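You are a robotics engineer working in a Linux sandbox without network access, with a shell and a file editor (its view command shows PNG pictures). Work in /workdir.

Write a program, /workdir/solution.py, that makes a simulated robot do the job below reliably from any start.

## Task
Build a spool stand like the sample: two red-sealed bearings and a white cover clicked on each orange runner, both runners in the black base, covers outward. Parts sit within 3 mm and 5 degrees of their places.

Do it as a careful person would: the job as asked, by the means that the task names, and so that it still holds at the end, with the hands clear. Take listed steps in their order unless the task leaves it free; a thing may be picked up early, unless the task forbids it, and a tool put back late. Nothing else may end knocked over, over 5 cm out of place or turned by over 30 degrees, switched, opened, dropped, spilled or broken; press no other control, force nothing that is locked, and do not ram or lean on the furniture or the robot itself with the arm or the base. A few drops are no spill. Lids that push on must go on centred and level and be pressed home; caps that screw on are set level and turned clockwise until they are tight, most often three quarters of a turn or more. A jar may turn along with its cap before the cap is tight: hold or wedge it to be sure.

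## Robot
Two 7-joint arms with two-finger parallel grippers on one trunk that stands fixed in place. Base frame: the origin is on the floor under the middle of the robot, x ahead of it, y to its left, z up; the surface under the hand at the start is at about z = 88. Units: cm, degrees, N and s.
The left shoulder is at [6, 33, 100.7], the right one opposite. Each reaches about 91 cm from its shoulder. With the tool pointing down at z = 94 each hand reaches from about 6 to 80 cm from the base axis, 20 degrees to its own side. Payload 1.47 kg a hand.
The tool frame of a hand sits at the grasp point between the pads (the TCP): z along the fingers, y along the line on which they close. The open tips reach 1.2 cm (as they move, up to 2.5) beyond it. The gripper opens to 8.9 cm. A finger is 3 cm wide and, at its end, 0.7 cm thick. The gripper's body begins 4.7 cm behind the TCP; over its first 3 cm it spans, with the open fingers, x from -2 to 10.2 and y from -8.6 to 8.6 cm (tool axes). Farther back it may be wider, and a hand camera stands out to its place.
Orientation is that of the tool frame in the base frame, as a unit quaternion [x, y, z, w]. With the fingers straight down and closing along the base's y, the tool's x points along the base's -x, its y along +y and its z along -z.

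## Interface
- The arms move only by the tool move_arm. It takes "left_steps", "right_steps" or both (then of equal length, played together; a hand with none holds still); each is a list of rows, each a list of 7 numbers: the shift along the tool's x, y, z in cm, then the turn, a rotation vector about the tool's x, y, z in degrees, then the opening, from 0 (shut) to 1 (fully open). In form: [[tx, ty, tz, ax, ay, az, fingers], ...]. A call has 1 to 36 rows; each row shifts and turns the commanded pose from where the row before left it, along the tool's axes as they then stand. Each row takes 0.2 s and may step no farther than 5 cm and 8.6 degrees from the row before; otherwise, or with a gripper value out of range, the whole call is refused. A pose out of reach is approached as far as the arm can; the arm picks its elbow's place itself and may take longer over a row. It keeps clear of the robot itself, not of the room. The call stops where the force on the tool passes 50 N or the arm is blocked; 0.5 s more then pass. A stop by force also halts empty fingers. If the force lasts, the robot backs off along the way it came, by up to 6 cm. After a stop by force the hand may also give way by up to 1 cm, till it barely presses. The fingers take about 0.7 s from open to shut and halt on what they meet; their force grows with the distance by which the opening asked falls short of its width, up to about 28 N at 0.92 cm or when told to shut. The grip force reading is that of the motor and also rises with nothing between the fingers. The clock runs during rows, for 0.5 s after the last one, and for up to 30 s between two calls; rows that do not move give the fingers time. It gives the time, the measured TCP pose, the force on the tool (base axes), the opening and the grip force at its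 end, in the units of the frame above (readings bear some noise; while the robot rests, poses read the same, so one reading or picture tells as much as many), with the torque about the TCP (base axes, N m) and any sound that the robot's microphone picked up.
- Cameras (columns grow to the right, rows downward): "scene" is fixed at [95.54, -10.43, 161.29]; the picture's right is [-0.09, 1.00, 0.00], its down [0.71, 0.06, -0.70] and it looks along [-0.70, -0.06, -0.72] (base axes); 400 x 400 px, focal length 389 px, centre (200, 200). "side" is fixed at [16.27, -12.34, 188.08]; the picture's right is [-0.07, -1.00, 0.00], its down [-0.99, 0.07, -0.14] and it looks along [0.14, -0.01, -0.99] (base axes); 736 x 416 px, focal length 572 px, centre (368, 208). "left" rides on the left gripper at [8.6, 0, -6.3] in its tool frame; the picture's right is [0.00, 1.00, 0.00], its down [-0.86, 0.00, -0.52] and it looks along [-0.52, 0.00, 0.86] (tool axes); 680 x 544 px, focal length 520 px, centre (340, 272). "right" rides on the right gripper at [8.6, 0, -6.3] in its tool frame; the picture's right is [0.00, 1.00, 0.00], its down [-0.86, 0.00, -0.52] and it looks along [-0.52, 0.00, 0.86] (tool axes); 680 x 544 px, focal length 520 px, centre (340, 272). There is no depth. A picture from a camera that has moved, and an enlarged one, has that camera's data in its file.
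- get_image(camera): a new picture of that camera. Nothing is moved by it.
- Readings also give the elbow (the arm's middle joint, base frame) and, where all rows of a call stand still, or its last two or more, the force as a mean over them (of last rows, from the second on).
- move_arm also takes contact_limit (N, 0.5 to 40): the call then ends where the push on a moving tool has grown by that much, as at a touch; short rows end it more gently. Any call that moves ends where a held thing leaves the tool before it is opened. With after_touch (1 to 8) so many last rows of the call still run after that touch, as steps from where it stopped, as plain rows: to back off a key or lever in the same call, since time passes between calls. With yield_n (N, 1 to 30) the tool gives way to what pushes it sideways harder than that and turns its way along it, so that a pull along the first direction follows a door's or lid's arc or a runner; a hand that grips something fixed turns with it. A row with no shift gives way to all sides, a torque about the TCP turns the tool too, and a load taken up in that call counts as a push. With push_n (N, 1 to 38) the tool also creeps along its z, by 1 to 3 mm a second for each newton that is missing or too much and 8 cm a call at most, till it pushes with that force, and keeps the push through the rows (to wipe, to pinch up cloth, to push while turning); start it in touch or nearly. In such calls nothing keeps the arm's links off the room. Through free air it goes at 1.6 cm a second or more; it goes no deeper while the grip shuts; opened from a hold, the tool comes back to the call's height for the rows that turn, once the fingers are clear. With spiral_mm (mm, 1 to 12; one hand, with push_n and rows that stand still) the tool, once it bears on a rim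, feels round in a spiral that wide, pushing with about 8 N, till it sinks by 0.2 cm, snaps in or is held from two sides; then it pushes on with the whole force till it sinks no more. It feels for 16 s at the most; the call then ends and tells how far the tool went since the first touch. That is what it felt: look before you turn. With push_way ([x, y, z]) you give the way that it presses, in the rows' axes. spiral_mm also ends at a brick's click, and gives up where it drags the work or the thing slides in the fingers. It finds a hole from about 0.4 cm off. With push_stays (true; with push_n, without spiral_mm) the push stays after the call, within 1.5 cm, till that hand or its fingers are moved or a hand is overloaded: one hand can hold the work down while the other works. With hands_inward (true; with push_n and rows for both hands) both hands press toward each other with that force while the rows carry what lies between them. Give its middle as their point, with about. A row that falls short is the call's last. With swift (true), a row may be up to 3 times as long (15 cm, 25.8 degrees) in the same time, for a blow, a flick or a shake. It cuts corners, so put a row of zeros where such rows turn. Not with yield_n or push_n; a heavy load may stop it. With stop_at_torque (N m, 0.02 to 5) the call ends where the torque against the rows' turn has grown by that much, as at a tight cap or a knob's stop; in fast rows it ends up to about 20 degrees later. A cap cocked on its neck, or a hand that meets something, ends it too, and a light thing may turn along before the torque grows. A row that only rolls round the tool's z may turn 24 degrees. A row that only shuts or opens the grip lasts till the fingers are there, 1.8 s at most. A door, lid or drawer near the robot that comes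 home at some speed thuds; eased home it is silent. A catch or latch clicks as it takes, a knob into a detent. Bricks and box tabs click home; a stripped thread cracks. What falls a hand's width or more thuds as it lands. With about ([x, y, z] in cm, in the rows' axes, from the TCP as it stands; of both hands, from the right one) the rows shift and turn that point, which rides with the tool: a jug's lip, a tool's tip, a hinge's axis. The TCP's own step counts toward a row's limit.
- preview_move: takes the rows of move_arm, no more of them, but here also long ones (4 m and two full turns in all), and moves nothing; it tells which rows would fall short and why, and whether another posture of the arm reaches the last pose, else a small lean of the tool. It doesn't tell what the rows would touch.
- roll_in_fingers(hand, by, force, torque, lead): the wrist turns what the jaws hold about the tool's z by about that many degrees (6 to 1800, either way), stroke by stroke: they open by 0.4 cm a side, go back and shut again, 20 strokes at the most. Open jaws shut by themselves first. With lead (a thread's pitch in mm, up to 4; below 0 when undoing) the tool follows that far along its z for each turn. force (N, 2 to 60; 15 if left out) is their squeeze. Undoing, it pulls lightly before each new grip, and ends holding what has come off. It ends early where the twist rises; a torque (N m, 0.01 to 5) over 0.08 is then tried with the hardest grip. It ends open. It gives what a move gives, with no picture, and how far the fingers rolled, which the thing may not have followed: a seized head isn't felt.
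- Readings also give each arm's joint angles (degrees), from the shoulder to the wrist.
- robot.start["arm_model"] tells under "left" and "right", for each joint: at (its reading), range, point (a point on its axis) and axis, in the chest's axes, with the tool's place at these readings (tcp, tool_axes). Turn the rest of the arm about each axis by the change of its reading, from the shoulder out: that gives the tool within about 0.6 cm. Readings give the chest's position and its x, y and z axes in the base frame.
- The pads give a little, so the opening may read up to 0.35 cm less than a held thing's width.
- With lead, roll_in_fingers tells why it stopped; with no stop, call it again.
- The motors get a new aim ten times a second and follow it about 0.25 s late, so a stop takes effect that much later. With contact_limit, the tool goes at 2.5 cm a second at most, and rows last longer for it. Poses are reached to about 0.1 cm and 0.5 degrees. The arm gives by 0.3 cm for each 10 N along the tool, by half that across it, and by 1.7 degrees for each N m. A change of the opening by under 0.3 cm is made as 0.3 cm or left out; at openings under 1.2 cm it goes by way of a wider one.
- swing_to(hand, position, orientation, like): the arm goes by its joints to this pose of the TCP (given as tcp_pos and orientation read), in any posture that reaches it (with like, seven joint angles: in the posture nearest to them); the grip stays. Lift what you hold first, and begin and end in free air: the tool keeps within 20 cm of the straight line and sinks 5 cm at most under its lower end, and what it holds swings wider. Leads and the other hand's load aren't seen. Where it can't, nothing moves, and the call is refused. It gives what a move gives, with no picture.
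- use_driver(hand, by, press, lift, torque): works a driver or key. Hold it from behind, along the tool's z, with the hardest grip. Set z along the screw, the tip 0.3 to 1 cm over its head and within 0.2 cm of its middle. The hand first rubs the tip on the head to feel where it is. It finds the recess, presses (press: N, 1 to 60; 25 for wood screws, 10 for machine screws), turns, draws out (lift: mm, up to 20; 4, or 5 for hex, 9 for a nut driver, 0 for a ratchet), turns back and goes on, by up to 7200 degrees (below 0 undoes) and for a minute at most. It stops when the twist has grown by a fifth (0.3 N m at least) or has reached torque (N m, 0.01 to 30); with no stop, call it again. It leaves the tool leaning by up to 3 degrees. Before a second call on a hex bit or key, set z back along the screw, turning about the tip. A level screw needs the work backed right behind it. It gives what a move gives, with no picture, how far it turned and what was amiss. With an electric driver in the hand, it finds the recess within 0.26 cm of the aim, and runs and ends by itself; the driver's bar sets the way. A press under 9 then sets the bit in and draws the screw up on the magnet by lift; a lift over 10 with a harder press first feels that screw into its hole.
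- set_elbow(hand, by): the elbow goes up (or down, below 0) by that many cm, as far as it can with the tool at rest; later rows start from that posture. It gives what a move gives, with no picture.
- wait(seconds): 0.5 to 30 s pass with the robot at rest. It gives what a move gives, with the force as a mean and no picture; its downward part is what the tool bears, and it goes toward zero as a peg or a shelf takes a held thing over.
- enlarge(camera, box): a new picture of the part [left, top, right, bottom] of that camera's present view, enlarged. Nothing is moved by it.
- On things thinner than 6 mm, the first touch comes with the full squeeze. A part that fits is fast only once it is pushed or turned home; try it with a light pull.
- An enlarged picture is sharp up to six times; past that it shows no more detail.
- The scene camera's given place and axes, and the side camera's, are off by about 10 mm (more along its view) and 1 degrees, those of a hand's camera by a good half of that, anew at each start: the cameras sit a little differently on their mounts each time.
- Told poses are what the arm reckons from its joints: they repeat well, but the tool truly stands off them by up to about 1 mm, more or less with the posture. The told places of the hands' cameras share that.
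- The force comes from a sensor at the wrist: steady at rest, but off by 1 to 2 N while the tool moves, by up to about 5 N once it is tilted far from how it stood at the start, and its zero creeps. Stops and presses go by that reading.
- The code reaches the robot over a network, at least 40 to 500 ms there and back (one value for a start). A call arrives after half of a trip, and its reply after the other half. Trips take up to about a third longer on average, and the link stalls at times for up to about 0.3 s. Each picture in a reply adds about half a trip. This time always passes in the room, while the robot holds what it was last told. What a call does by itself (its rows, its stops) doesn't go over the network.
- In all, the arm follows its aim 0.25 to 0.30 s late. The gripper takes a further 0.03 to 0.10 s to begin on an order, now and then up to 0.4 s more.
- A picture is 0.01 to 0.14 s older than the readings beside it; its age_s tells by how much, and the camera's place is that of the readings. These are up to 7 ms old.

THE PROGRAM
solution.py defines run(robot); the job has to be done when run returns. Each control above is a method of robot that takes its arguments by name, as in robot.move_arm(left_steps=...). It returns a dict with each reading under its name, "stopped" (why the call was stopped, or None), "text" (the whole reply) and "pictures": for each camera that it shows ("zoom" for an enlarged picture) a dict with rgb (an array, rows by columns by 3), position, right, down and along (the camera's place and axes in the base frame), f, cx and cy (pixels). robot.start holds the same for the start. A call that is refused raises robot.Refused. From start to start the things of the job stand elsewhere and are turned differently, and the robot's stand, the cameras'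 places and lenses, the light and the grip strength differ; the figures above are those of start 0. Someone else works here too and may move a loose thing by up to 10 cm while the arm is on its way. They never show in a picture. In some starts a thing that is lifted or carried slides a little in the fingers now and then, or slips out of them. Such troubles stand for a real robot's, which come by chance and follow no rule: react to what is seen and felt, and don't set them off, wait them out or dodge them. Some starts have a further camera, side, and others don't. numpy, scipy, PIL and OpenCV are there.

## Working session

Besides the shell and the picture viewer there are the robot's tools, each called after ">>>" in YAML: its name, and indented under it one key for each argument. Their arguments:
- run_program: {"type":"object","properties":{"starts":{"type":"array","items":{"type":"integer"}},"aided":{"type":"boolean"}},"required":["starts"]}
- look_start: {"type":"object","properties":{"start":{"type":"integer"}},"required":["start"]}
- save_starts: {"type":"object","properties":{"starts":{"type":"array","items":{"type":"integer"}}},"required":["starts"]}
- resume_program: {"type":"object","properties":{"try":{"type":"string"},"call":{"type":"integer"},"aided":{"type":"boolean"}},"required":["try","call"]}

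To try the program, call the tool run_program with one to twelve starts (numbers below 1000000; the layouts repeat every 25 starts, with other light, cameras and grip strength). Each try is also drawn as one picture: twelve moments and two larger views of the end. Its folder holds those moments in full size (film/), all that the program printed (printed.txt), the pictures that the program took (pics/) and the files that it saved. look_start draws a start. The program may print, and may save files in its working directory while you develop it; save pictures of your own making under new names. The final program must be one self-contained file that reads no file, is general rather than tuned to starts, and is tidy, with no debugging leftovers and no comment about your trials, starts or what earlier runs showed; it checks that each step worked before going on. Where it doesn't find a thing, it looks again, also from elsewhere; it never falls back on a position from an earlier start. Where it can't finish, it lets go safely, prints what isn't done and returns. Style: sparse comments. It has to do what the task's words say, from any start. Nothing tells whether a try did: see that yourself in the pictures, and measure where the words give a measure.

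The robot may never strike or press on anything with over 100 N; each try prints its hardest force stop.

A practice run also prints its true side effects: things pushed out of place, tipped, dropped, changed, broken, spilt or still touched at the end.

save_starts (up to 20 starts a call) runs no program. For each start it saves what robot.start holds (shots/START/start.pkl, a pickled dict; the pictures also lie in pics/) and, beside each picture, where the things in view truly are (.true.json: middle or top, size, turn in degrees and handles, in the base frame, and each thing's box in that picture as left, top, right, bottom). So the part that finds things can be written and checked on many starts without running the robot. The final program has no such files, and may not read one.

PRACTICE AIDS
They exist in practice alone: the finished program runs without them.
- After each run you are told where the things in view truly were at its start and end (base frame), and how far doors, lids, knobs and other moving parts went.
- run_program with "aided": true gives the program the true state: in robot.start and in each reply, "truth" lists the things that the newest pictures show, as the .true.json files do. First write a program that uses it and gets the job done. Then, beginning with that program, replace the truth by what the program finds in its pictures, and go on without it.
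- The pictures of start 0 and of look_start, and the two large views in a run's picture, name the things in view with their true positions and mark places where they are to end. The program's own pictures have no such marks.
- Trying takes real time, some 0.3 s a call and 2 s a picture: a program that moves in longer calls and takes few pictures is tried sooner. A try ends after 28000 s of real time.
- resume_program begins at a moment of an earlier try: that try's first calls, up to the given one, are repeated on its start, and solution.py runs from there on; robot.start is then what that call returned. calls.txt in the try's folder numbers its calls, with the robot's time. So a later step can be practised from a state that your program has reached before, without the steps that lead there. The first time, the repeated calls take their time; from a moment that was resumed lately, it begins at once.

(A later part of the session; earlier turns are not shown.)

```bash
cd /workdir && cat src/e_job.py
```

```text
# ---------------------------------------------------------------- the job

NEEDED = {'runner': 2, 'cover': 2, 'bearing': 4, 'base': 1}
CAMERA = np.array([8.6, 0.0, -6.3])
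CAMERA_LEAN = 31.0
CRUISE = 16.0
IN_HAND = (0.5, 0.1, 0.3, 1, 6, 1)
LOOSELY_IN_HAND = (0.5, 0.2, 0.4, 6, 8, 3)
UNCALIBRATED = (3, 3, 1, 1, 1, 30)
BLOCKED = 10.0


class Workshop:
    """Looking, travelling, picking up and putting down."""

    def __init__(self, robot):
        self.link = Link(robot)
        self.arms = [Arm(self.link, side) for side in ('left', 'right')]
        self.parts, self.floor, self.reserved = [], Floorplan(), []
        self.surveys = [(arm, robot.start['pictures'][arm.side], arm.fingers) for arm in self.arms]

    def other(self, arm):
        return self.arms[arm is self.arms[0]]

    def nearest_arm(self, part):
        return min(self.arms, key=lambda arm: norm(part.centre - arm.chain.shoulder))

    def all(self, kind):
        return [part for part in self.parts if part.kind == kind]

    def relief(self, *without, extra=()):
        return Relief(self.floor, [p.shape.at(p.pose) for p in self.parts if p not in without] + list(extra))

    # -- travelling

    def parking(self, arm):
        return shift(30, arm.chain.shoulder[1] + 2 * arm.sign, TABLE + 26) @ turn(z=180) @ DOWN

    def park(self, arm):
        if norm((self.parking(arm) - arm.aim)[:3, 3]) > 2:
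            self.travel(arm, self.parking(arm), alone=False)

    def travel(self, arm, goal, alone=True, settle=0):
        """Up, across and down to the goal, no higher than what stands in the way demands."""
        if alone:
            self.park(self.other(arm))
        first, last = self.route(arm, goal, (6, 8, 10, 13, CRUISE))
        near = norm((goal - arm.aim)[:3, 3]) < 4 and norm(rotvec(inv(arm.aim) @ goal)) < 15
        awkward = not near and arm.chain.prospect(arm.joints, self.legs(arm, first, last, goal))[0] > 0
        if awkward:
            first, last = self.route(arm, goal, (13, CRUISE))
        if norm(first - arm.aim) > 0.2:
            arm.move(first)
        if awkward:
            self.cross_in_stages(arm, last, goal)
        if norm(last - goal) < 0.7:
            return arm.move(goal, settle=settle)
        arm.move(last)
        arm.approach(goal, settle=settle)

    def cross_in_stages(self, arm, last, goal):
        """Changes the arm's posture as often on the way as it takes to keep the elbow in."""
        for _ in range(8):
            way, crossing = self.legs(arm, arm.aim, last, goal), arm.way_to(last, 4)
            arm.prepare_for(way)
            cost, easy = arm.chain.prospect(arm.joints, way)
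            if not cost or len(crossing) <= 2:
                return
            arm.move(crossing[np.clip(easy - 2, 2, len(crossing) - 1)])

    def route(self, arm, goal, heights):
        """The two ends of the lowest free crossing."""
        if self.floor.edge is None:
            return arm.aim, goal
        relief = self.relief(arm.load)
        carried = apply(arm.hold, arm.load.shape.points) if arm.load else np.zeros((0, 3))
        for height in heights:
            first, last = (self.lifted(arm, pose, TABLE + height) for pose in (arm.aim, goal))
            if relief.passable(arm.way_to(last, 2, first), arm.opening, carried):
                break
        return first, last

    def legs(self, arm, first, last, goal):
        """The way to the goal, and on down to the work that usually follows."""
        work = raised(goal, -min(goal[2, 3] - TABLE - 3, 9) * (goal[2, 3] < TABLE + CRUISE))
        return arm.way_to(last, 4, first) + straight_way(last, work, 4)[1:]

    def lifted(self, arm, pose, height):
        """The pose at no less than this height, drawn in where the arm would not reach it."""
        pose = raised(pose, max(height - pose[2, 3], 0))
        inward = (arm.chain.shoulder - pose[:3, 3])[:2]
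        while not arm.reaches(pose, 0.8) and norm((arm.chain.shoulder - pose[:3, 3])[:2]) > 20:
            pose = shift(*(0.5 * inward / norm(inward))) @ pose
        return pose

    def effort(self, arm, tool, opening, relief, approach=4.0):
        """The cost of working at this pose: strain of the arm and nearness to other things."""
        above = tool @ shift(z=-approach)
        if not (arm.reaches(tool) and arm.reaches(above)):
            return np.inf
        crowding = max(relief.crowding(tool, opening), relief.crowding(above, opening))
        return crowding + arm.chain.strain(tool) + arm.wariness(tool)

    # -- looking

    def view(self, arm, box=None, of_load=False):
        if box is None:
            picture = self.link('get_image', camera=arm.side)['pictures'][arm.side]
        else:
            picture = self.link('enlarge', camera=arm.side, box=box)['pictures']['zoom']
        blockers = arm.fingers + self.other(arm).fingers
        if arm.load and not of_load:
            blockers += arm.load.shape.at(arm.pose @ arm.hold).plain()
        view = View(picture, arm.correction, blockers, arm.wood)
        arm.wood = view.wood
        return view

    def overhead(self, x, y, lean=0):
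        """The hand's pose that has its camera high over this place, looking down."""
        return shift(x, y, TABLE + 42) @ turn(y=-lean - CAMERA_LEAN) @ turn(z=180) @ DOWN @ shift(*-CAMERA)

    def survey(self, arm, places):
        for x, y, lean in places:
            self.travel(arm, self.lifted(arm, self.overhead(x, y, lean), 0), settle=2)
            self.surveys.append((arm, self.view(arm).picture, arm.fingers))

    def take_stock(self, calibrated=False):
        """Finds the parts, and the room between them, in the survey pictures."""
        self.floor, sightings = Floorplan(), []
        for arm, picture, fingers in self.surveys:
            view = View(picture, arm.correction, fingers)
            fits = detect_loose(view, arm.table, ON_TABLE if calibrated else UNCALIBRATED)
            self.floor.carve(view, [fit.shape.at(fit.pose) for _, fit in fits], arm.table)
            sightings += [(fit.score * np.sqrt(fit.count), Part(kind, self.resting(fit.pose))) for kind, fit in fits]
        self.parts = []
        for _, part in sorted(sightings, key=lambda sighting: -sighting[0]):
            fresh = all(norm(part.centre - known.centre) > (2.1 if 'bearing' in (part.kind, known.kind) else 3.5)
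                        for known in self.parts)
            if fresh and (not calibrated or len(self.all(part.kind)) < NEEDED[part.kind]):
                self.parts.append(part)
        return len(self.parts) == sum(NEEDED.values())

    def resting(self, pose):
        return shift(*pose[:2, 3], TABLE) @ turn(z=heading(pose[:3, 0]))

    def explore(self):
        self.take_stock()
        edge, self.floor.edge = self.floor.edge or 35.0, None
        self.park(self.arms[0])
        for arm, y in zip(self.arms[::-1], (-25, 10)):
            self.survey(arm, [(max(edge + 11, 36), y, 0), (min(edge + 26, 70), y, 0)])
        self.take_stock()
        for arm in self.arms:
            self.calibrate(arm)
        for ahead, lean in ((8, 0), (22, 15), (15, -10)):
            if self.take_stock(calibrated=True):
                return
            for arm, ys in zip(self.arms, ((24, 0), (-12, -34))):
                self.survey(arm, [(max(self.floor.edge + ahead, 36), y, lean) for y in ys])
        if not self.take_stock(calibrated=True):
            raise Trouble('not all parts were found')

    def feel_table(self, arm, near):
        relief = self.relief()
        spots = [near[:2] + step for step in itertools.product(range(-15, 16, 3), repeat=2)]
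        tools = [(0.1 * norm(spot - near[:2]) + max(5 - relief.room(spot), 0),
                  shift(*spot, TABLE + tip_reach(1.5)) @ turn(z=heading(spot - arm.chain.shoulder[:2]) + 180) @ DOWN)
                 for spot in spots]
        tool, _ = cheapest((cost, lambda tool=tool: self.effort(arm, tool, 1.5, relief), tool) for cost, tool in tools)
        arm.set_opening(1.5)
        self.travel(arm, raised(tool, 1.2))
        if arm.move(raised(tool, -1.2), pace=0.1, touch=3)['stopped']:
            arm.table = arm.pose[2, 3] - tip_reach(arm.opening) + 0.03 * arm.read('wrist_force')[2]
        arm.back_off(4)
        arm.set_opening(FULL_OPENING)

    def calibrate(self, arm):
        """Works out how the hand's camera sits on its mount, by circling a part."""
        middle = np.array([self.floor.edge + 12, 12 * arm.sign - 4])
        targets = sorted(self.all('runner') + self.all('cover'), key=lambda part: norm(part.centre[:2] - middle))
        self.feel_table(arm, middle)
        for target in targets[:3]:
            outward, views = heading(target.centre - arm.chain.shoulder), []
            for yaw, height, offset in ((-125, 13, (2, 2)), (-60, 16, (1, -3)), (0, 11.5, (2, 0)),
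                                        (60, 13, (4, 2)), (125, 16, (3, -2))):
                tool = shift(*target.centre[:2], TABLE + height) @ turn(z=outward + 180 + yaw) @ DOWN
                self.travel(arm, self.lifted(arm, tool @ shift(*-np.array(offset)), 0), settle=3)
                views.append(self.view(arm))
            if self.solve_camera(arm, views):
                return
        raise Trouble(f'the {arm.side} camera could not be calibrated')

    def solve_camera(self, arm, views):
        correction = np.eye(4)
        for freedom, scatter, unused in ((UNCALIBRATED, 4.0, 'bearing'), ((1, 1, 0.2, 0.2, 0.2, 10), 1.5, None)):
            fits = []
            for view in views:
                view.pose = view.told @ correction
                fits += [fit for kind, fit in detect_loose(view, arm.table, freedom) if kind != unused]
            groups = [group for group in grouped(fits, scatter) if len(group) > 1]
            if max(map(len, groups), default=0) < 3:
                return False
            correction, miss = camera_correction(groups, arm.table)
        arm.correction = correction
        return miss < 1.8 and max(map(len, groups)) >= 4

    def neighbours(self, part, load):
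        return [other for other in self.parts
                if other not in (part, load) and not other.lost and norm(other.centre - part.centre) < 45]

    def look_pose(self, arm, tool, part):
        """A pose, turned like `tool`, from which the part is seen past the fingers and what they hold."""
        relief, shape = self.relief(arm.load), part.shape
        hand = finger_shape(arm.opening)
        if arm.load:
            hand += arm.load.shape.at(arm.hold)
        near = [other.shape.at(other.pose) for other in self.neighbours(part, arm.load)
                if norm(other.centre - part.centre) < 10]
        wide = arm.load is not None and arm.load.kind != 'bearing'
        aside = (8.5 if part.kind == 'base' else 7.0) if wide else 0
        depth = 13.0 if part.kind == 'base' else 7.5 if part.kind == 'bearing' and not arm.load else 11.0
        ahead = -1.5 if wide else 1.2
        centred = frame(tool[:3, :3], part.centre)

        def rest(pose):
            camera = Camera(arm.lens, pose @ arm.mount, sum(near, hand.at(pose)))
            over_edge = max(self.floor.edge + 5 - pose[0, 3], 0) * (arm.load is not None)
            return (self.effort(arm, pose, arm.opening, relief, 0) + over_edge / 2
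                    + 10 * (1 - camera.share_seen(shape, part.pose)))

        options = [(abs(x) / 2 + (z - depth) / 3 + abs(abs(y) - aside) / 2, centred @ shift(-ahead - x, -y, -z))
                   for x in (0, -2, 2, 4) for y in ((-aside, aside) if wide else (0, -3, 3))
                   for z in (depth, depth + 3)]
        pose, _ = cheapest((first, functools.partial(rest, pose), pose) for first, pose in options)
        return self.lifted(arm, options[0][1], 0) if pose is None else pose

    def sight(self, arm, view, part):
        """Updates the part's pose from the picture; False if it is not in it."""
        freedom, others = ANYHOW if part.fallen else ON_TABLE, self.neighbours(part, arm.load)
        fits = []
        if not part.lost:
            near = [other.shape.at(other.pose).plain() for other in others if norm(other.centre - part.centre) < 10]
            fits = [best_fit(view.behind(near), part.shape, [part.pose], part.limited(freedom), search=part.search)]
        if not (fits and fits[0].convincing(0.5)):
            known = [other.shape.at(other.pose) for other in others if set(other.colours) & set(part.colours)]
            fits = [fit for rest in part.rests for fit in detect(view, part, arm.table, freedom, rest, known)
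                    if self.may_be(part, fit.pose, others)]
        if fits:
            part.pose, part.lost = max(fits, key=lambda fit: fit.score).pose, False
        return bool(fits)

    def may_be(self, part, pose, others):
        """Rules out the sample, and other parts of the same kind."""
        centre = apply(pose, SHAPES[part.kind].centre)
        twins = [other.centre for other in others if other.kind == part.kind]
        twins += [apply(other.pose @ SEATS[seat], SHAPES[part.kind].centre)
                  for other in others for seat, item in other.mounted.items() if item.kind == part.kind]
        return self.floor.height(centre) < 3 and all(norm(centre - twin) > 1.5 for twin in twins)

    def inspect(self, arm, tool, part):
        """Measures the part from close by; returns the picture, or None if the part had moved."""
        before = part.pose
        self.travel(arm, self.look_pose(arm, tool, part), settle=2)
        view = self.view(arm)
        if not self.sight(arm, view, part):
            part.lost = True
            self.search(arm, part)
            return None
        if part.fallen and part.kind == 'cover':
            part.pose = with_true_face(view, part.pose)
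        if part.fallen and not part.askew:
            part.settle(arm.table)
            if not part.fallen:
                self.sight(arm, view, part)
        moved = inv(before) @ part.pose
        return view if norm(moved[:3, 3]) < 1.5 and (part.kind == 'bearing' or norm(rotvec(moved)) < 10) else None

    def views_around(self, arm, part):
        x, y = part.centre[:2]
        for dx, dy, lean in ((0, 0, 0), (-6, 10, 0), (6, -10, 0), (-8, 0, 20), (8, 14, 0), (-10, -14, 0)):
            place = np.clip(x + dx, 34, self.floor.edge + 32), np.clip(y + dy, -34, 34)
            self.travel(arm, self.lifted(arm, raised(self.overhead(*place, lean), -6), 0), settle=2)
            yield self.view(arm)

    def search(self, arm, part):
        if not any(self.sight(arm, view, part) for view in self.views_around(arm, part)):
            part.fallen = True
            raise Trouble(f'a {part.kind} cannot be found')

    def measure_hold(self, arm):
        """Measures where the held part sits in the fingers."""
        part = arm.load
        small = part.kind == 'bearing'
        view = self.view(arm, [215, 330, 465, 530] if small else None, of_load=True)
        tool = arm.pose
        guess = tool @ arm.hold
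        freedom = part.limited(LOOSELY_IN_HAND if part.fallen else IN_HAND)
        fit = max((best_fit(view, part.shape, [guess], freedom, tool[:3, :3], search)
                   for search in (0.15 if small else 0.4, 0)), key=Fit.merit)
        if fit.score < 0.7:
            guesses = [tool @ shift(x, 0, z) @ arm.hold for x in (-0.8, -0.4, 0, 0.4, 0.8) for z in (0, 0.4)]
            wider = best_fit(view, part.shape, guesses, 2 * freedom, tool[:3, :3], 0.25 if small else 0.8)
            fit = max(fit, wider, key=Fit.merit)
        if fit.score < 0.45:
            raise Trouble(f'the {part.kind} cannot be made out in the fingers')
        arm.hold, part.pose = inv(tool) @ fit.pose, fit.pose

    # -- picking up and putting down

    def pick(self, arm, part, grip):
        arm.set_opening(max(grip.opening, 0 if part.kind == 'bearing' else 6))
        if not self.inspect(arm, part.pose @ grip.tool, part):
            raise Trouble(f'a {part.kind} has moved')
        arm.set_opening(grip.opening)
        tool = part.pose @ grip.tool
        try:
            arm.move(tool @ shift(z=-5))
            arm.approach(tool, settle=1)
            arm.take(part, inv(grip.tool), grip.width)
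        except Hindered:
            part.lost = True
            raise
        arm.move(self.lifted(arm, arm.aim, arm.aim[2, 3] + 2.5), pace=1.2)

    def put_down(self, arm, pose, measured=True):
        part = arm.load
        self.travel(arm, raised(pose, 2.5) @ inv(arm.hold), settle=2)
        if measured:
            self.measure_hold(arm)
            arm.move(raised(pose, 1.2) @ inv(arm.hold))
        arm.move(raised(pose, -0.4) @ inv(arm.hold), pace=0.2, touch=3)
        arm.release()
        part.pose, part.fallen = pose, False
        arm.back_off(4)

    def put_aside(self, arm):
        """Lays what the hand holds on the nearest free spot."""
        part = arm.load
        roll = min((0, 180, 50, -50), key=lambda roll: (turn(x=roll) @ inv(arm.hold))[2, 2])
        lying = turn(z=heading(part.pose[:3, 0])) @ turn(x=roll)
        part.pose = shift(*part.centre[:2], arm.table - apply(lying, part.shape.points)[:, 2].min()) @ lying
        relief = self.relief(part, extra=self.reserved)

        def effort(pose):
            return self.effort(arm, pose @ inv(arm.hold), arm.opening + 1, relief)

        options = [(norm((pose - part.pose)[:3, 3]) / 10 + max(self.floor.edge + 10 - pose[0, 3], 0) / 3, pose)
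                   for pose in relief.free_poses(part, 2.5 if roll % 180 else 1.5, range(0, 360, 45))]
        pose, _ = cheapest((cost, lambda pose=pose: effort(pose), pose) for cost, pose in options)
        if pose is None:
            raise Trouble(f'there is no room for the {part.kind}')
        self.put_down(arm, pose, measured=False)
        part.lost = part.fallen = True

    def retreat(self):
        """Takes the hands up and away from whatever they were at."""
        for arm in self.arms:
            with contextlib.suppress(Trouble):
                arm.check_load()
                if arm.pose[2, 3] < TABLE + 6:
                    arm.move(self.lifted(arm, arm.aim, TABLE + 7), pace=1.5)

    def let_go(self, arm):
        """Sets down what the hand still holds, on a free spot if possible, and parks."""
        with contextlib.suppress(Trouble):
            if arm.load:
                self.put_aside(arm)
        with contextlib.suppress(Trouble):
            if arm.load:
                arm.move(raised(arm.aim, TABLE - arm.aim[2, 3]), pace=0.4, touch=3)
                arm.release()
                arm.back_off(6)
        with contextlib.suppress(Trouble):
            self.park(arm)

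    def takes(self, arm, part, leans=(0,)):
        """The grips with which this hand can take the part, each with its cost, best first."""
        relief = self.relief(part)
        costed = [(grip.cost + self.effort(arm, part.pose @ grip.tool, grip.opening, relief), grip)
                  for grip in grips_for(part, leans)]
        return sorted((take for take in costed if take[0] < BLOCKED), key=lambda take: take[0])

    def any_takes(self, part):
        """Where there seems to be no grip, looks again: the room beside the part may not have been seen yet."""
        arm = self.nearest_arm(part)
        takes = self.leaning_takes(part)
        if not takes and arm.chain.slack(frame(DOWN[:3, :3], part.centre)) > -5:
            for view in itertools.islice(self.views_around(arm, part), 3):
                if self.sight(arm, view, part):
                    self.floor.carve(view, [p.shape.at(p.pose) for p in self.parts if not p.lost], arm.table)
            takes = self.leaning_takes(part)
        return takes

    def leaning_takes(self, part):
        """Like `takes`, for both hands, leaning the hand as far as is needed to reach the part."""
        found = []
        for arm in self.arms:
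            for lean in (0, 12, 22, 32, 42):
                takes = self.takes(arm, part, {lean, -lean})
                found += [(cost, arm, grip) for cost, grip in takes[:4]]
                if takes:
                    break
        return found

    def best_move(self, part, takes, near, suits, enough=np.inf):
        """The best free pose to carry the part to: within reach of the arms in `near`, and as it `suits`."""
        relief = self.relief(part, extra=self.reserved)
        lying = inv(part.pose)

        def estimate(pose):
            centre = apply(pose, SHAPES[part.kind].centre)
            stretch = sum(max(norm((centre - arm.chain.shoulder)[:2]) - 61, 0) for arm in near)
            to_edge = max(self.floor.edge + 9 - centre[0], 0)
            return norm(centre - part.centre) / 25 + abs(heading((pose @ lying)[:3, 0])) / 250 + stretch / 4 + to_edge / 8

        def carry(pose):
            return min(((cost + self.effort(arm, pose @ grip.tool, grip.opening, relief), arm, grip)
                        for cost, arm, grip in takes), key=lambda way: way[0])

        def rest(pose):
            cost = suits(pose, relief)
            return cost if cost == np.inf else cost + carry(pose)[0]

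        yaws = range(0, 360, 90 if part.kind == 'bearing' else 30)
        pose, cost = cheapest(((estimate(pose), lambda pose=pose: rest(pose), pose)
                               for pose in relief.free_poses(part, 1.5, yaws)), enough) if takes else (None, np.inf)
        return None if pose is None or carry(pose)[0] > BLOCKED + 2 else (*carry(pose)[1:], pose)

    def relocate(self, part, near, suits, enough=np.inf):
        move = self.best_move(part, self.any_takes(part), near, suits, enough)
        if move:
            arm, grip, pose = move
            self.pick(arm, part, grip)
            self.put_down(arm, pose)
        return bool(move)

    def drag(self, arm, part, goal):
        """Slides a part that is too far off to grip by pressing on it with the shut fingers."""
        relief = self.relief(part)
        top = apply(part.pose, SHAPES[part.kind].centre * (1, 1, 2))
        outward = heading(top - arm.chain.shoulder)
        leaning = [shift(*top) @ turn(z=outward + 180) @ DOWN @ turn(y=lean) @ shift(1.5, 0, -tip_reach(0))
                   for lean in range(15, 56, 5)]
        tool = next((tool for tool in leaning if self.effort(arm, tool, 0.0, relief) < BLOCKED), None)
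        if tool is None:
            raise Trouble(f'the {part.kind} is out of reach')
        arm.set_opening(0)
        local = inv(part.pose) @ tool
        if not self.inspect(arm, tool, part):
            raise Trouble(f'the {part.kind} has moved')
        tool = part.pose @ local
        self.travel(arm, raised(tool, 1.5))
        arm.move(raised(tool, -0.5), pace=0.15, touch=3)
        way = (goal - part.pose)[:2, 3]
        arm.move(shift(*way, -0.25) @ arm.aim, pace=0.6)
        arm.move(raised(arm.aim, 4))
        part.pose = shift(*way) @ part.pose
        self.search(arm, part)
```

```bash
cd /workdir && cat src/f_build.py
```

```text
ENGAGEMENT = {'bearing': PEG_TOP - BEARING_SEAT, 'cover': PEG_TOP - COVER_SEAT, 'runner': TONGUE}
SEATS_FOR = {'bearing': ('axle 1', 'axle 2'), 'cover': ('cover',), 'runner': ('slot 1', 'slot 2'), 'base': ()}
NUDGES = ((0, 0), (0, 0), (0.09, 0), (-0.09, 0), (0, 0.09), (0, -0.09))
SEATED = (0.15, 0.15, 0.15, 1.5, 1.5, 1.5)
EXTRA_CARRY = 3.0
PATIENCE = 30


def seat_tools(seat):
    """Poses of the hand, in the runner's frame, that bring a bearing or the cover to its seat."""
    if seat == 'cover':
        height = COVER_SEAT + FINGER_GAP + tip_reach(WIDTH)
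        return [shift(0, WIDTH / 2, height) @ turn(z=flip) @ DOWN for flip in (0, 180)]
    above, side = raised(SEATS[seat], FINGER_GAP + tip_reach(2 * BEARING_RADIUS)), np.sign(SEATS[seat][0, 3])
    return [above @ turn(z=side * slant + flip) @ DOWN for slant in (22, 40) for flip in (0, 180)]


def empty_seats(holder):
    seats = SEATS_FOR['runner'] if holder.kind == 'base' else SEATS_FOR['bearing'] + SEATS_FOR['cover']
    return [seat for seat in seats if seat not in holder.mounted]


def joints_made(part):
    return part.fastened + sum(1 + joints_made(item) for item in part.mounted.values())


class Builder(Workshop):
    """The steps of the assembly."""

    @property
    def base(self):
        return self.all('base')[0]

    @property
    def taker(self):
        """The hand that sets the runners into the base."""
        return self.nearest_arm(self.base)

    # -- where the work is done

    def seat_effort(self, arm, pose, seat, relief):
        opening = 4.8 if seat == 'cover' else 3.2
        return min(self.effort(arm, pose @ tool, opening, relief) for tool in seat_tools(seat))

    def place_runner(self, runner):
        """Carries a runner to a better spot if that saves trouble later."""
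        giver, ends = self.other(self.taker), end_grips(runner)
        stock = {kind: sorted(self.all(kind), key=lambda part: norm(part.centre - runner.centre))
                 for kind in ('bearing', 'cover')}
        hands = {'cover': self.arms}
        for seat in empty_seats(runner):
            item = stock['cover' if seat == 'cover' else 'bearing'].pop(0)
            hands[seat] = [arm for arm in self.arms if self.takes(arm, item)] or self.arms

        def suits(pose, relief):
            cost = min(EXTRA_CARRY, *(self.effort(giver, pose @ grip.tool, grip.opening, relief) for grip in ends))
            for seat, able in hands.items():
                cost += min(self.seat_effort(arm, pose, seat, relief) + EXTRA_CARRY * (arm not in able)
                            for arm in self.arms)
            return cost

        staying = suits(runner.pose, self.relief(runner))
        if self.reserved and Relief(self.floor, self.reserved).room(apply(runner.pose, runner.shape.points)).min() < 0.5:
            staying += 2 * EXTRA_CARRY
        worth_it = staying > (BLOCKED + EXTRA_CARRY if runner.mounted else EXTRA_CARRY)
        return worth_it and self.relocate(runner, self.arms, suits, staying - 1.0)

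    def base_effort(self, pose, relief):
        return max(min(self.effort(self.taker, pose @ SEATS[slot] @ edge_grip(0, flip), 3.4, relief) for flip in (0, 180))
                   for slot in empty_seats(self.base))

    def base_lanes(self):
        """Poses within reach to which the base could be slid, each with the shape that it would sweep."""
        base, shoulder = self.base, self.taker.chain.shoulder
        for swerve in (0, -20, 20, -40, 40):
            step = apply(turn(z=heading(shoulder - base.centre) + swerve), (1, 0, 0))
            for distance in range(2, 32):
                if norm((base.centre + distance * step - shoulder)[:2]) < 64:
                    goal = shift(*(distance * step)) @ base.pose
                    swept = np.vstack([apply(pose, SHAPES['base'].points) for pose in (base.pose, goal)])
                    yield goal, Shape([('black', swept)])
                    break

    def place_base(self):
        base = self.base
        if self.relocate(base, [self.taker], self.base_effort, BLOCKED):
            return
        relief = self.relief(base)

        def room(lane):
            hull = cv2.convexHull(np.float32(lane[1].points[:, :2]))[:, 0]
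            return min(relief.room(along_curve(hull, hull, 0.5)[0]).min(), 1.5)

        goal, _ = max(self.base_lanes(), key=room)
        self.drag(self.taker, base, goal)

    def bring_near(self, arm, items, runner):
        def suits(pose, relief):
            return min(self.effort(arm, pose @ grip.tool, grip.opening, relief) for grip in grips)

        for item in sorted(items, key=lambda item: norm(item.centre - runner.centre)):
            grips = grips_for(item)[::4] if item.kind == 'bearing' else grips_for(item)[:2]
            if self.relocate(item, [arm], suits):
                return
        raise Trouble(f'no {items[0].kind} can be brought to the runner')

    # -- mounting

    def attach(self, holder, seat, item):
        self.parts.remove(item)
        holder.mounted[seat], item.lost = item, False

    def detach(self, holder, seat):
        item = holder.mounted.pop(seat)
        item.pose = holder.pose @ SEATS[seat]
        item.lost = item.fallen = True
        self.parts.append(item)

    def sits(self, view, holder, seat, item):
        """Whether the picture shows the item on this seat; None where the seat is out of sight."""
        around = Part(holder.kind)
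        around.mounted = {name: other for name, other in holder.mounted.items() if name != seat}
        view, place, shape = view.behind([around.shape.at(holder.pose)]), holder.pose @ SEATS[seat], item.shape
        for search in (0.1, 0.25):
            fit = Fit(view, shape, place, item.limited(SEATED), search=search)
            off = inv(place) @ fit.pose
            if fit.score > 0.45 and norm(apply(off, shape.centre) - shape.centre) < 0.3 and norm(rotvec(off)) < 5:
                return True
        return False if view.share_seen(shape, place) > 0.6 else None

    def confirm(self, arm, holder, seat):
        item = holder.mounted[seat]
        for _ in range(2):
            view = self.inspect(arm, arm.aim, holder)
            if view and self.sits(view, holder, seat, item):
                return
        self.detach(holder, seat)
        raise Trouble(f'a {item.kind} does not sit where it should')

    def aim_at(self, arm, holder, tool):
        """Measures the holder for the hand's pose `tool` in its frame, following it if it has moved."""
        for _ in range(3):
            view = self.inspect(arm, holder.pose @ tool, holder)
            if view:
                break
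            if self.effort(arm, holder.pose @ tool, arm.opening + 0.8, self.relief(holder, arm.load)) > BLOCKED:
                raise Trouble(f'the {holder.kind} has moved out of reach')
        else:
            raise Trouble(f'the {holder.kind} cannot be made out')
        for seat, item in list(holder.mounted.items()):
            if item.kind == 'bearing' and self.sits(view, holder, seat, item) is False:
                self.detach(holder, seat)
                raise Trouble('a bearing has left its axle')

    def mount(self, arm, holder, seat, spin=0):
        """Lowers the held part onto its seat, and lets go once it is down."""
        part, place = arm.load, SEATS[seat] @ turn(z=spin)
        engagement = ENGAGEMENT[part.kind]

        def tool(above, nudge=(0, 0)):
            return raised(holder.pose @ shift(*nudge) @ place, above) @ inv(arm.hold)

        for nudge in NUDGES:
            self.aim_at(arm, holder, place @ inv(arm.hold))
            self.measure_hold(arm)
            try:
                self.travel(arm, tool(engagement + 0.9), settle=2)
            except Hindered:
                arm.move(self.lifted(arm, arm.aim, arm.aim[2, 3] + 3))
                continue
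            self.measure_hold(arm)
            arm.move_exactly(tool(engagement + 0.2, nudge))
            arm.move(tool(-0.5, nudge), pace=0.15, touch=8)
            gap = (arm.pose - tool(0))[2, 3]
            print('  gap', round(gap, 3))
            if -0.3 < gap < engagement - 0.27:
                break
            arm.move(raised(arm.aim, 2.5))
        else:
            arm.fail(tool(0), f'cannot get the {part.kind} onto its seat')
        if part.kind == 'runner' or gap > 0.2:
            arm.move(raised(arm.aim, -1.2), pace=0.15, touch=14)
        arm.release(0.7)
        self.attach(holder, seat, part)
        arm.move(self.lifted(arm, arm.aim, arm.aim[2, 3] + 4.5))
        self.confirm(arm, holder, seat)

    def fit_out(self, runner, seat):
        """Puts a bearing or a cover on the runner, or brings one a step nearer to that."""
        relief = self.relief(runner)
        efforts = {arm: self.seat_effort(arm, runner.pose, seat, relief) for arm in self.arms}
        items = self.all('cover' if seat == 'cover' else 'bearing')
        options = []
        for arm, item in itertools.product([arm for arm in self.arms if efforts[arm] < BLOCKED], items):
            swap = 0.5 * (norm((self.parking(arm) - arm.aim)[:3, 3]) < 2)
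            for cost, grip in self.takes(arm, item)[:4]:
                cost += swap + norm(item.centre - runner.centre) / 30
                if seat == 'cover':
                    cost += self.effort(arm, runner.pose @ SEATS[seat] @ grip.tool, grip.opening, relief)
                else:
                    cost += efforts[arm]
                options.append((cost, arm, item, grip))
        cost, arm, item, grip = min(options, key=lambda option: option[0], default=(np.inf, None, None, None))
        if cost > BLOCKED:
            return self.bring_near(min(self.arms, key=efforts.get), items, runner)
        self.pick(arm, item, grip)
        spin, self.link.snapped = 0, False
        if item.kind == 'bearing':
            tool = min(seat_tools(seat), key=lambda tool: self.effort(arm, runner.pose @ tool, 3.2, self.relief(runner, item)))
            spin = heading(tool[:3, 0]) - heading(inv(arm.hold)[:3, 0])
        self.mount(arm, runner, seat, spin)

    def click_cover(self, runner):
        """Presses on the cover's rib with the shut fingers until it snaps."""
        relief = self.relief(runner)
        tools = [shift(0, 2.15, THICKNESS + tip_reach(0)) @ turn(z=yaw) @ DOWN for yaw in (0, 180, 90, -90)]
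        arm, tool = min(itertools.product(self.arms, tools), key=lambda way: (
            self.effort(way[0], runner.pose @ way[1], 0.0, relief) + norm(runner.pose @ way[1] - way[0].aim) / 20))
        for attempt in range(3):
            if self.link.snapped:
                break
            self.aim_at(arm, runner, tool)
            arm.set_opening(0)
            self.travel(arm, raised(runner.pose @ tool, 1.0))
            if arm.move(raised(arm.aim, -1.6), pace=0.15, touch=4)['stopped']:
                arm.press(utmost=attempt == 2)
            arm.move(raised(runner.pose @ tool, 3))
        if not self.link.snapped:
            self.detach(runner, 'cover')
            self.parts[-1].lost = False
            raise Trouble('a cover does not snap on')
        runner.fastened = True
        self.inspect(arm, arm.aim, runner)

    # -- from hand to hand

    def best_meeting(self, part, arm, grip, edge):
        """A pose of the part in the air, and its cost, for this arm's grip and the other one's grip on the edge.

        The part is rolled so that each hand leans to its own side.
        """
        relief = self.relief(part)
        edge_up = np.array([0, -arm.sign, 1]) / np.sqrt(2)
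        face_up = -np.sign(grip.tool[2, 2]) * np.array([0, arm.sign, 1]) / np.sqrt(2)
        rolled = frame(np.column_stack([np.cross(edge_up, face_up), edge_up, face_up]))

        def rest(pose):
            return (self.effort(arm, pose @ grip.tool, grip.opening, relief)
                    + self.effort(self.other(arm), pose @ edge, 4.5, relief))

        options = []
        for x, y in itertools.product(np.arange(max(self.floor.edge + 10, 42), 64, 4), range(-16, 13, 4)):
            for swing in (0, -25, 25, -45, 45):
                cost = abs(swing) / 60 + abs(y + 2) / 20 + abs(x - 52) / 25 + max(7 - relief.room((x, y)), 0) / 5
                pose = shift(x, y, TABLE + 7.5) @ turn(z=swing) @ rolled
                options.append((cost, functools.partial(rest, pose), pose))
        return cheapest(options, BLOCKED, 120)

    def hand_over(self, giver, taker, meeting, grip, width):
        part = giver.load
        self.measure_hold(giver)
        self.travel(giver, meeting @ inv(giver.hold), settle=2)
        self.measure_hold(giver)
        taker.set_opening(width + 2.0)
        self.travel(taker, part.pose @ grip @ shift(z=-8), alone=False, settle=2)
        try:
            giver.check_load()
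            self.measure_hold(giver)
            fit = best_fit(self.view(taker), part.shape, [part.pose], (0.3, 0.3, 0.3, 0.5, 0.5, 0.5), search=0.5)
            tool = (fit.pose if fit.score > 0.5 else part.pose) @ grip
            taker.move(tool @ shift(z=-4.5))
            taker.approach(tool, settle=1)
            taker.take(part, inv(grip), width)
        except Trouble:
            taker.back_off(8)
            raise
        giver.release(1.6)
        giver.back_off(8)
        self.park(giver)
        taker.check_load()

    def free_ends(self, part, arm):
        """Carries the part to where this hand can take it by either end."""
        ends = end_grips(part)

        def suits(pose, relief):
            efforts = [self.effort(arm, pose @ grip.tool, grip.opening, relief) for grip in ends]
            return max(min(efforts[0::2]), min(efforts[1::2]), min(efforts[:2]), min(efforts[2:]))

        if not self.relocate(part, [arm], suits):
            raise Trouble(f'the {part.kind} cannot be handed over')

    def stand_up(self, runner):
        """Passes a finished runner to the hand that sets it upright into the base."""
        base, taker = self.base, self.taker
        giver = self.other(taker)
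        if self.base_effort(base.pose, self.relief(base)) > 2 * EXTRA_CARRY:
            return self.place_base()
        options = []
        for grip, slot, flip in itertools.product(end_grips(runner), empty_seats(base), (0, 180)):
            edge = edge_grip(-0.7 * np.sign(grip.tool[0, 3]), flip)
            cost = (self.effort(giver, runner.pose @ grip.tool, grip.opening, self.relief(runner))
                    + self.effort(taker, base.pose @ SEATS[slot] @ edge, 3.4, self.relief(runner, base)))
            meeting, more = self.best_meeting(runner, giver, grip, edge) if cost < BLOCKED else (None, 0)
            if meeting is not None:
                options.append((cost + more, grip, slot, edge, meeting))
        if not options:
            return self.free_ends(runner, giver)
        _, grip, slot, edge, meeting = min(options, key=lambda option: option[0])
        self.pick(giver, runner, grip)
        self.hand_over(giver, taker, meeting, edge, THICKNESS)
        self.mount(taker, base, slot)

    def turn_over(self, part):
        """Passes a part that lies face down to the other hand, which lays it down on its other face."""
        options = []
        for arm, grip, flip in itertools.product(self.arms, end_grips(part), (0, 180)):
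            edge = edge_grip(-0.7 * np.sign(grip.tool[0, 3]), flip, PLATE)
            cost = self.effort(arm, part.pose @ grip.tool, grip.opening, self.relief(part))
            meeting, more = self.best_meeting(part, arm, grip, edge) if cost < BLOCKED else (None, 0)
            if meeting is not None:
                options.append((cost + more, arm, grip, edge, meeting))
        if not options:
            return self.free_ends(part, self.nearest_arm(part))
        _, arm, grip, edge, meeting = min(options, key=lambda option: option[0])
        self.pick(arm, part, grip)
        self.hand_over(arm, self.other(arm), meeting, edge, PLATE)
        self.put_aside(self.other(arm))

    # -- setbacks

    def find(self, part):
        """Looks for a part that is not where it was: on the seats near by, then on the table."""
        arm = self.nearest_arm(part)
        arm.set_opening(FULL_OPENING)
        tool = turn(z=heading(part.centre - arm.chain.shoulder) + 180) @ DOWN
        for holder in self.all('base' if part.kind == 'runner' else 'runner') if part.fallen else []:
            seats = [seat for seat in SEATS_FOR[part.kind] if seat in empty_seats(holder)
                     and norm((apply(holder.pose @ SEATS[seat], SHAPES[part.kind].centre) - part.centre)[:2]) < 3]
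            if seats and not holder.lost:
                self.travel(arm, self.look_pose(arm, tool, holder), settle=2)
                view = self.view(arm)
                for seat in seats:
                    if self.sits(view, holder, seat, part):
                        return self.attach(holder, seat, part)
        try:
            self.search(arm, part)
        except Trouble:
            if part.mounted and not part.fastened:
                self.detach(part, list(part.mounted)[-1])
            raise
        if part.fallen:
            self.inspect(arm, tool, part)

    def straighten(self, part):
        takes = self.any_takes(part)
        if not takes:
            part.lost = True
            raise Trouble(f'a fallen {part.kind} cannot be gripped')
        _, arm, grip = min(takes, key=lambda take: take[0])
        self.pick(arm, part, grip)
        self.put_aside(arm)

    # -- the whole

    def next_step(self):
        for arm in self.arms:
            if arm.load:
                return self.put_aside(arm)
        for part in reversed(self.parts):
            if part.askew and not part.lost and part.kind != 'bearing':
                return self.straighten(part)
        for part in reversed(self.parts):
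            if part.lost:
                return self.find(part)
        for part in self.parts:
            if part.pose[2, 2] < 0 and not part.fastened:
                return self.turn_over(part)
        runners = sorted(self.all('runner'), key=lambda runner: (-len(runner.mounted), runner.centre[0]))
        for runner in runners:
            if not runner.fastened:
                if not self.place_runner(runner):
                    seats = empty_seats(runner)
                    self.fit_out(runner, seats[0]) if seats else self.click_cover(runner)
                return
        self.reserved = []
        self.stand_up(runners[0])

    def build(self):
        self.explore()
        if self.base_effort(self.base.pose, self.relief(self.base)) == np.inf:
            self.reserved = [swept for _, swept in self.base_lanes()][:1]
        most = idle = 0
        while self.all('runner'):
            try:
                self.next_step()
            except Trouble as trouble:
                print(f'Setback: {trouble}.')
                idle += 2
                self.retreat()
            made = sum(map(joints_made, self.parts))
            most, idle = max(most, made), 0 if made > most else idle + 1
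            if idle > PATIENCE:
                raise Trouble('the work no longer gets on')

    def left_undone(self):
        if len(self.parts) + sum(map(joints_made, self.parts)) < sum(NEEDED.values()):
            return 'nothing has been assembled'
        loose = [f'{len(self.all(kind))} {kind}(s) not mounted' for kind in ENGAGEMENT if self.all(kind)]
        return ', '.join(loose + ['a cover not clicked on' for runner in self.all('runner')
                                  if 'cover' in runner.mounted and not runner.fastened])


def run(robot):
    builder = Builder(robot)
    try:
        builder.build()
    except Trouble as trouble:
        print(f'Not finished, as {trouble}: {builder.left_undone()}.')
    for arm in sorted(builder.arms, key=lambda arm: arm.load is not None):
        builder.let_go(arm)
```

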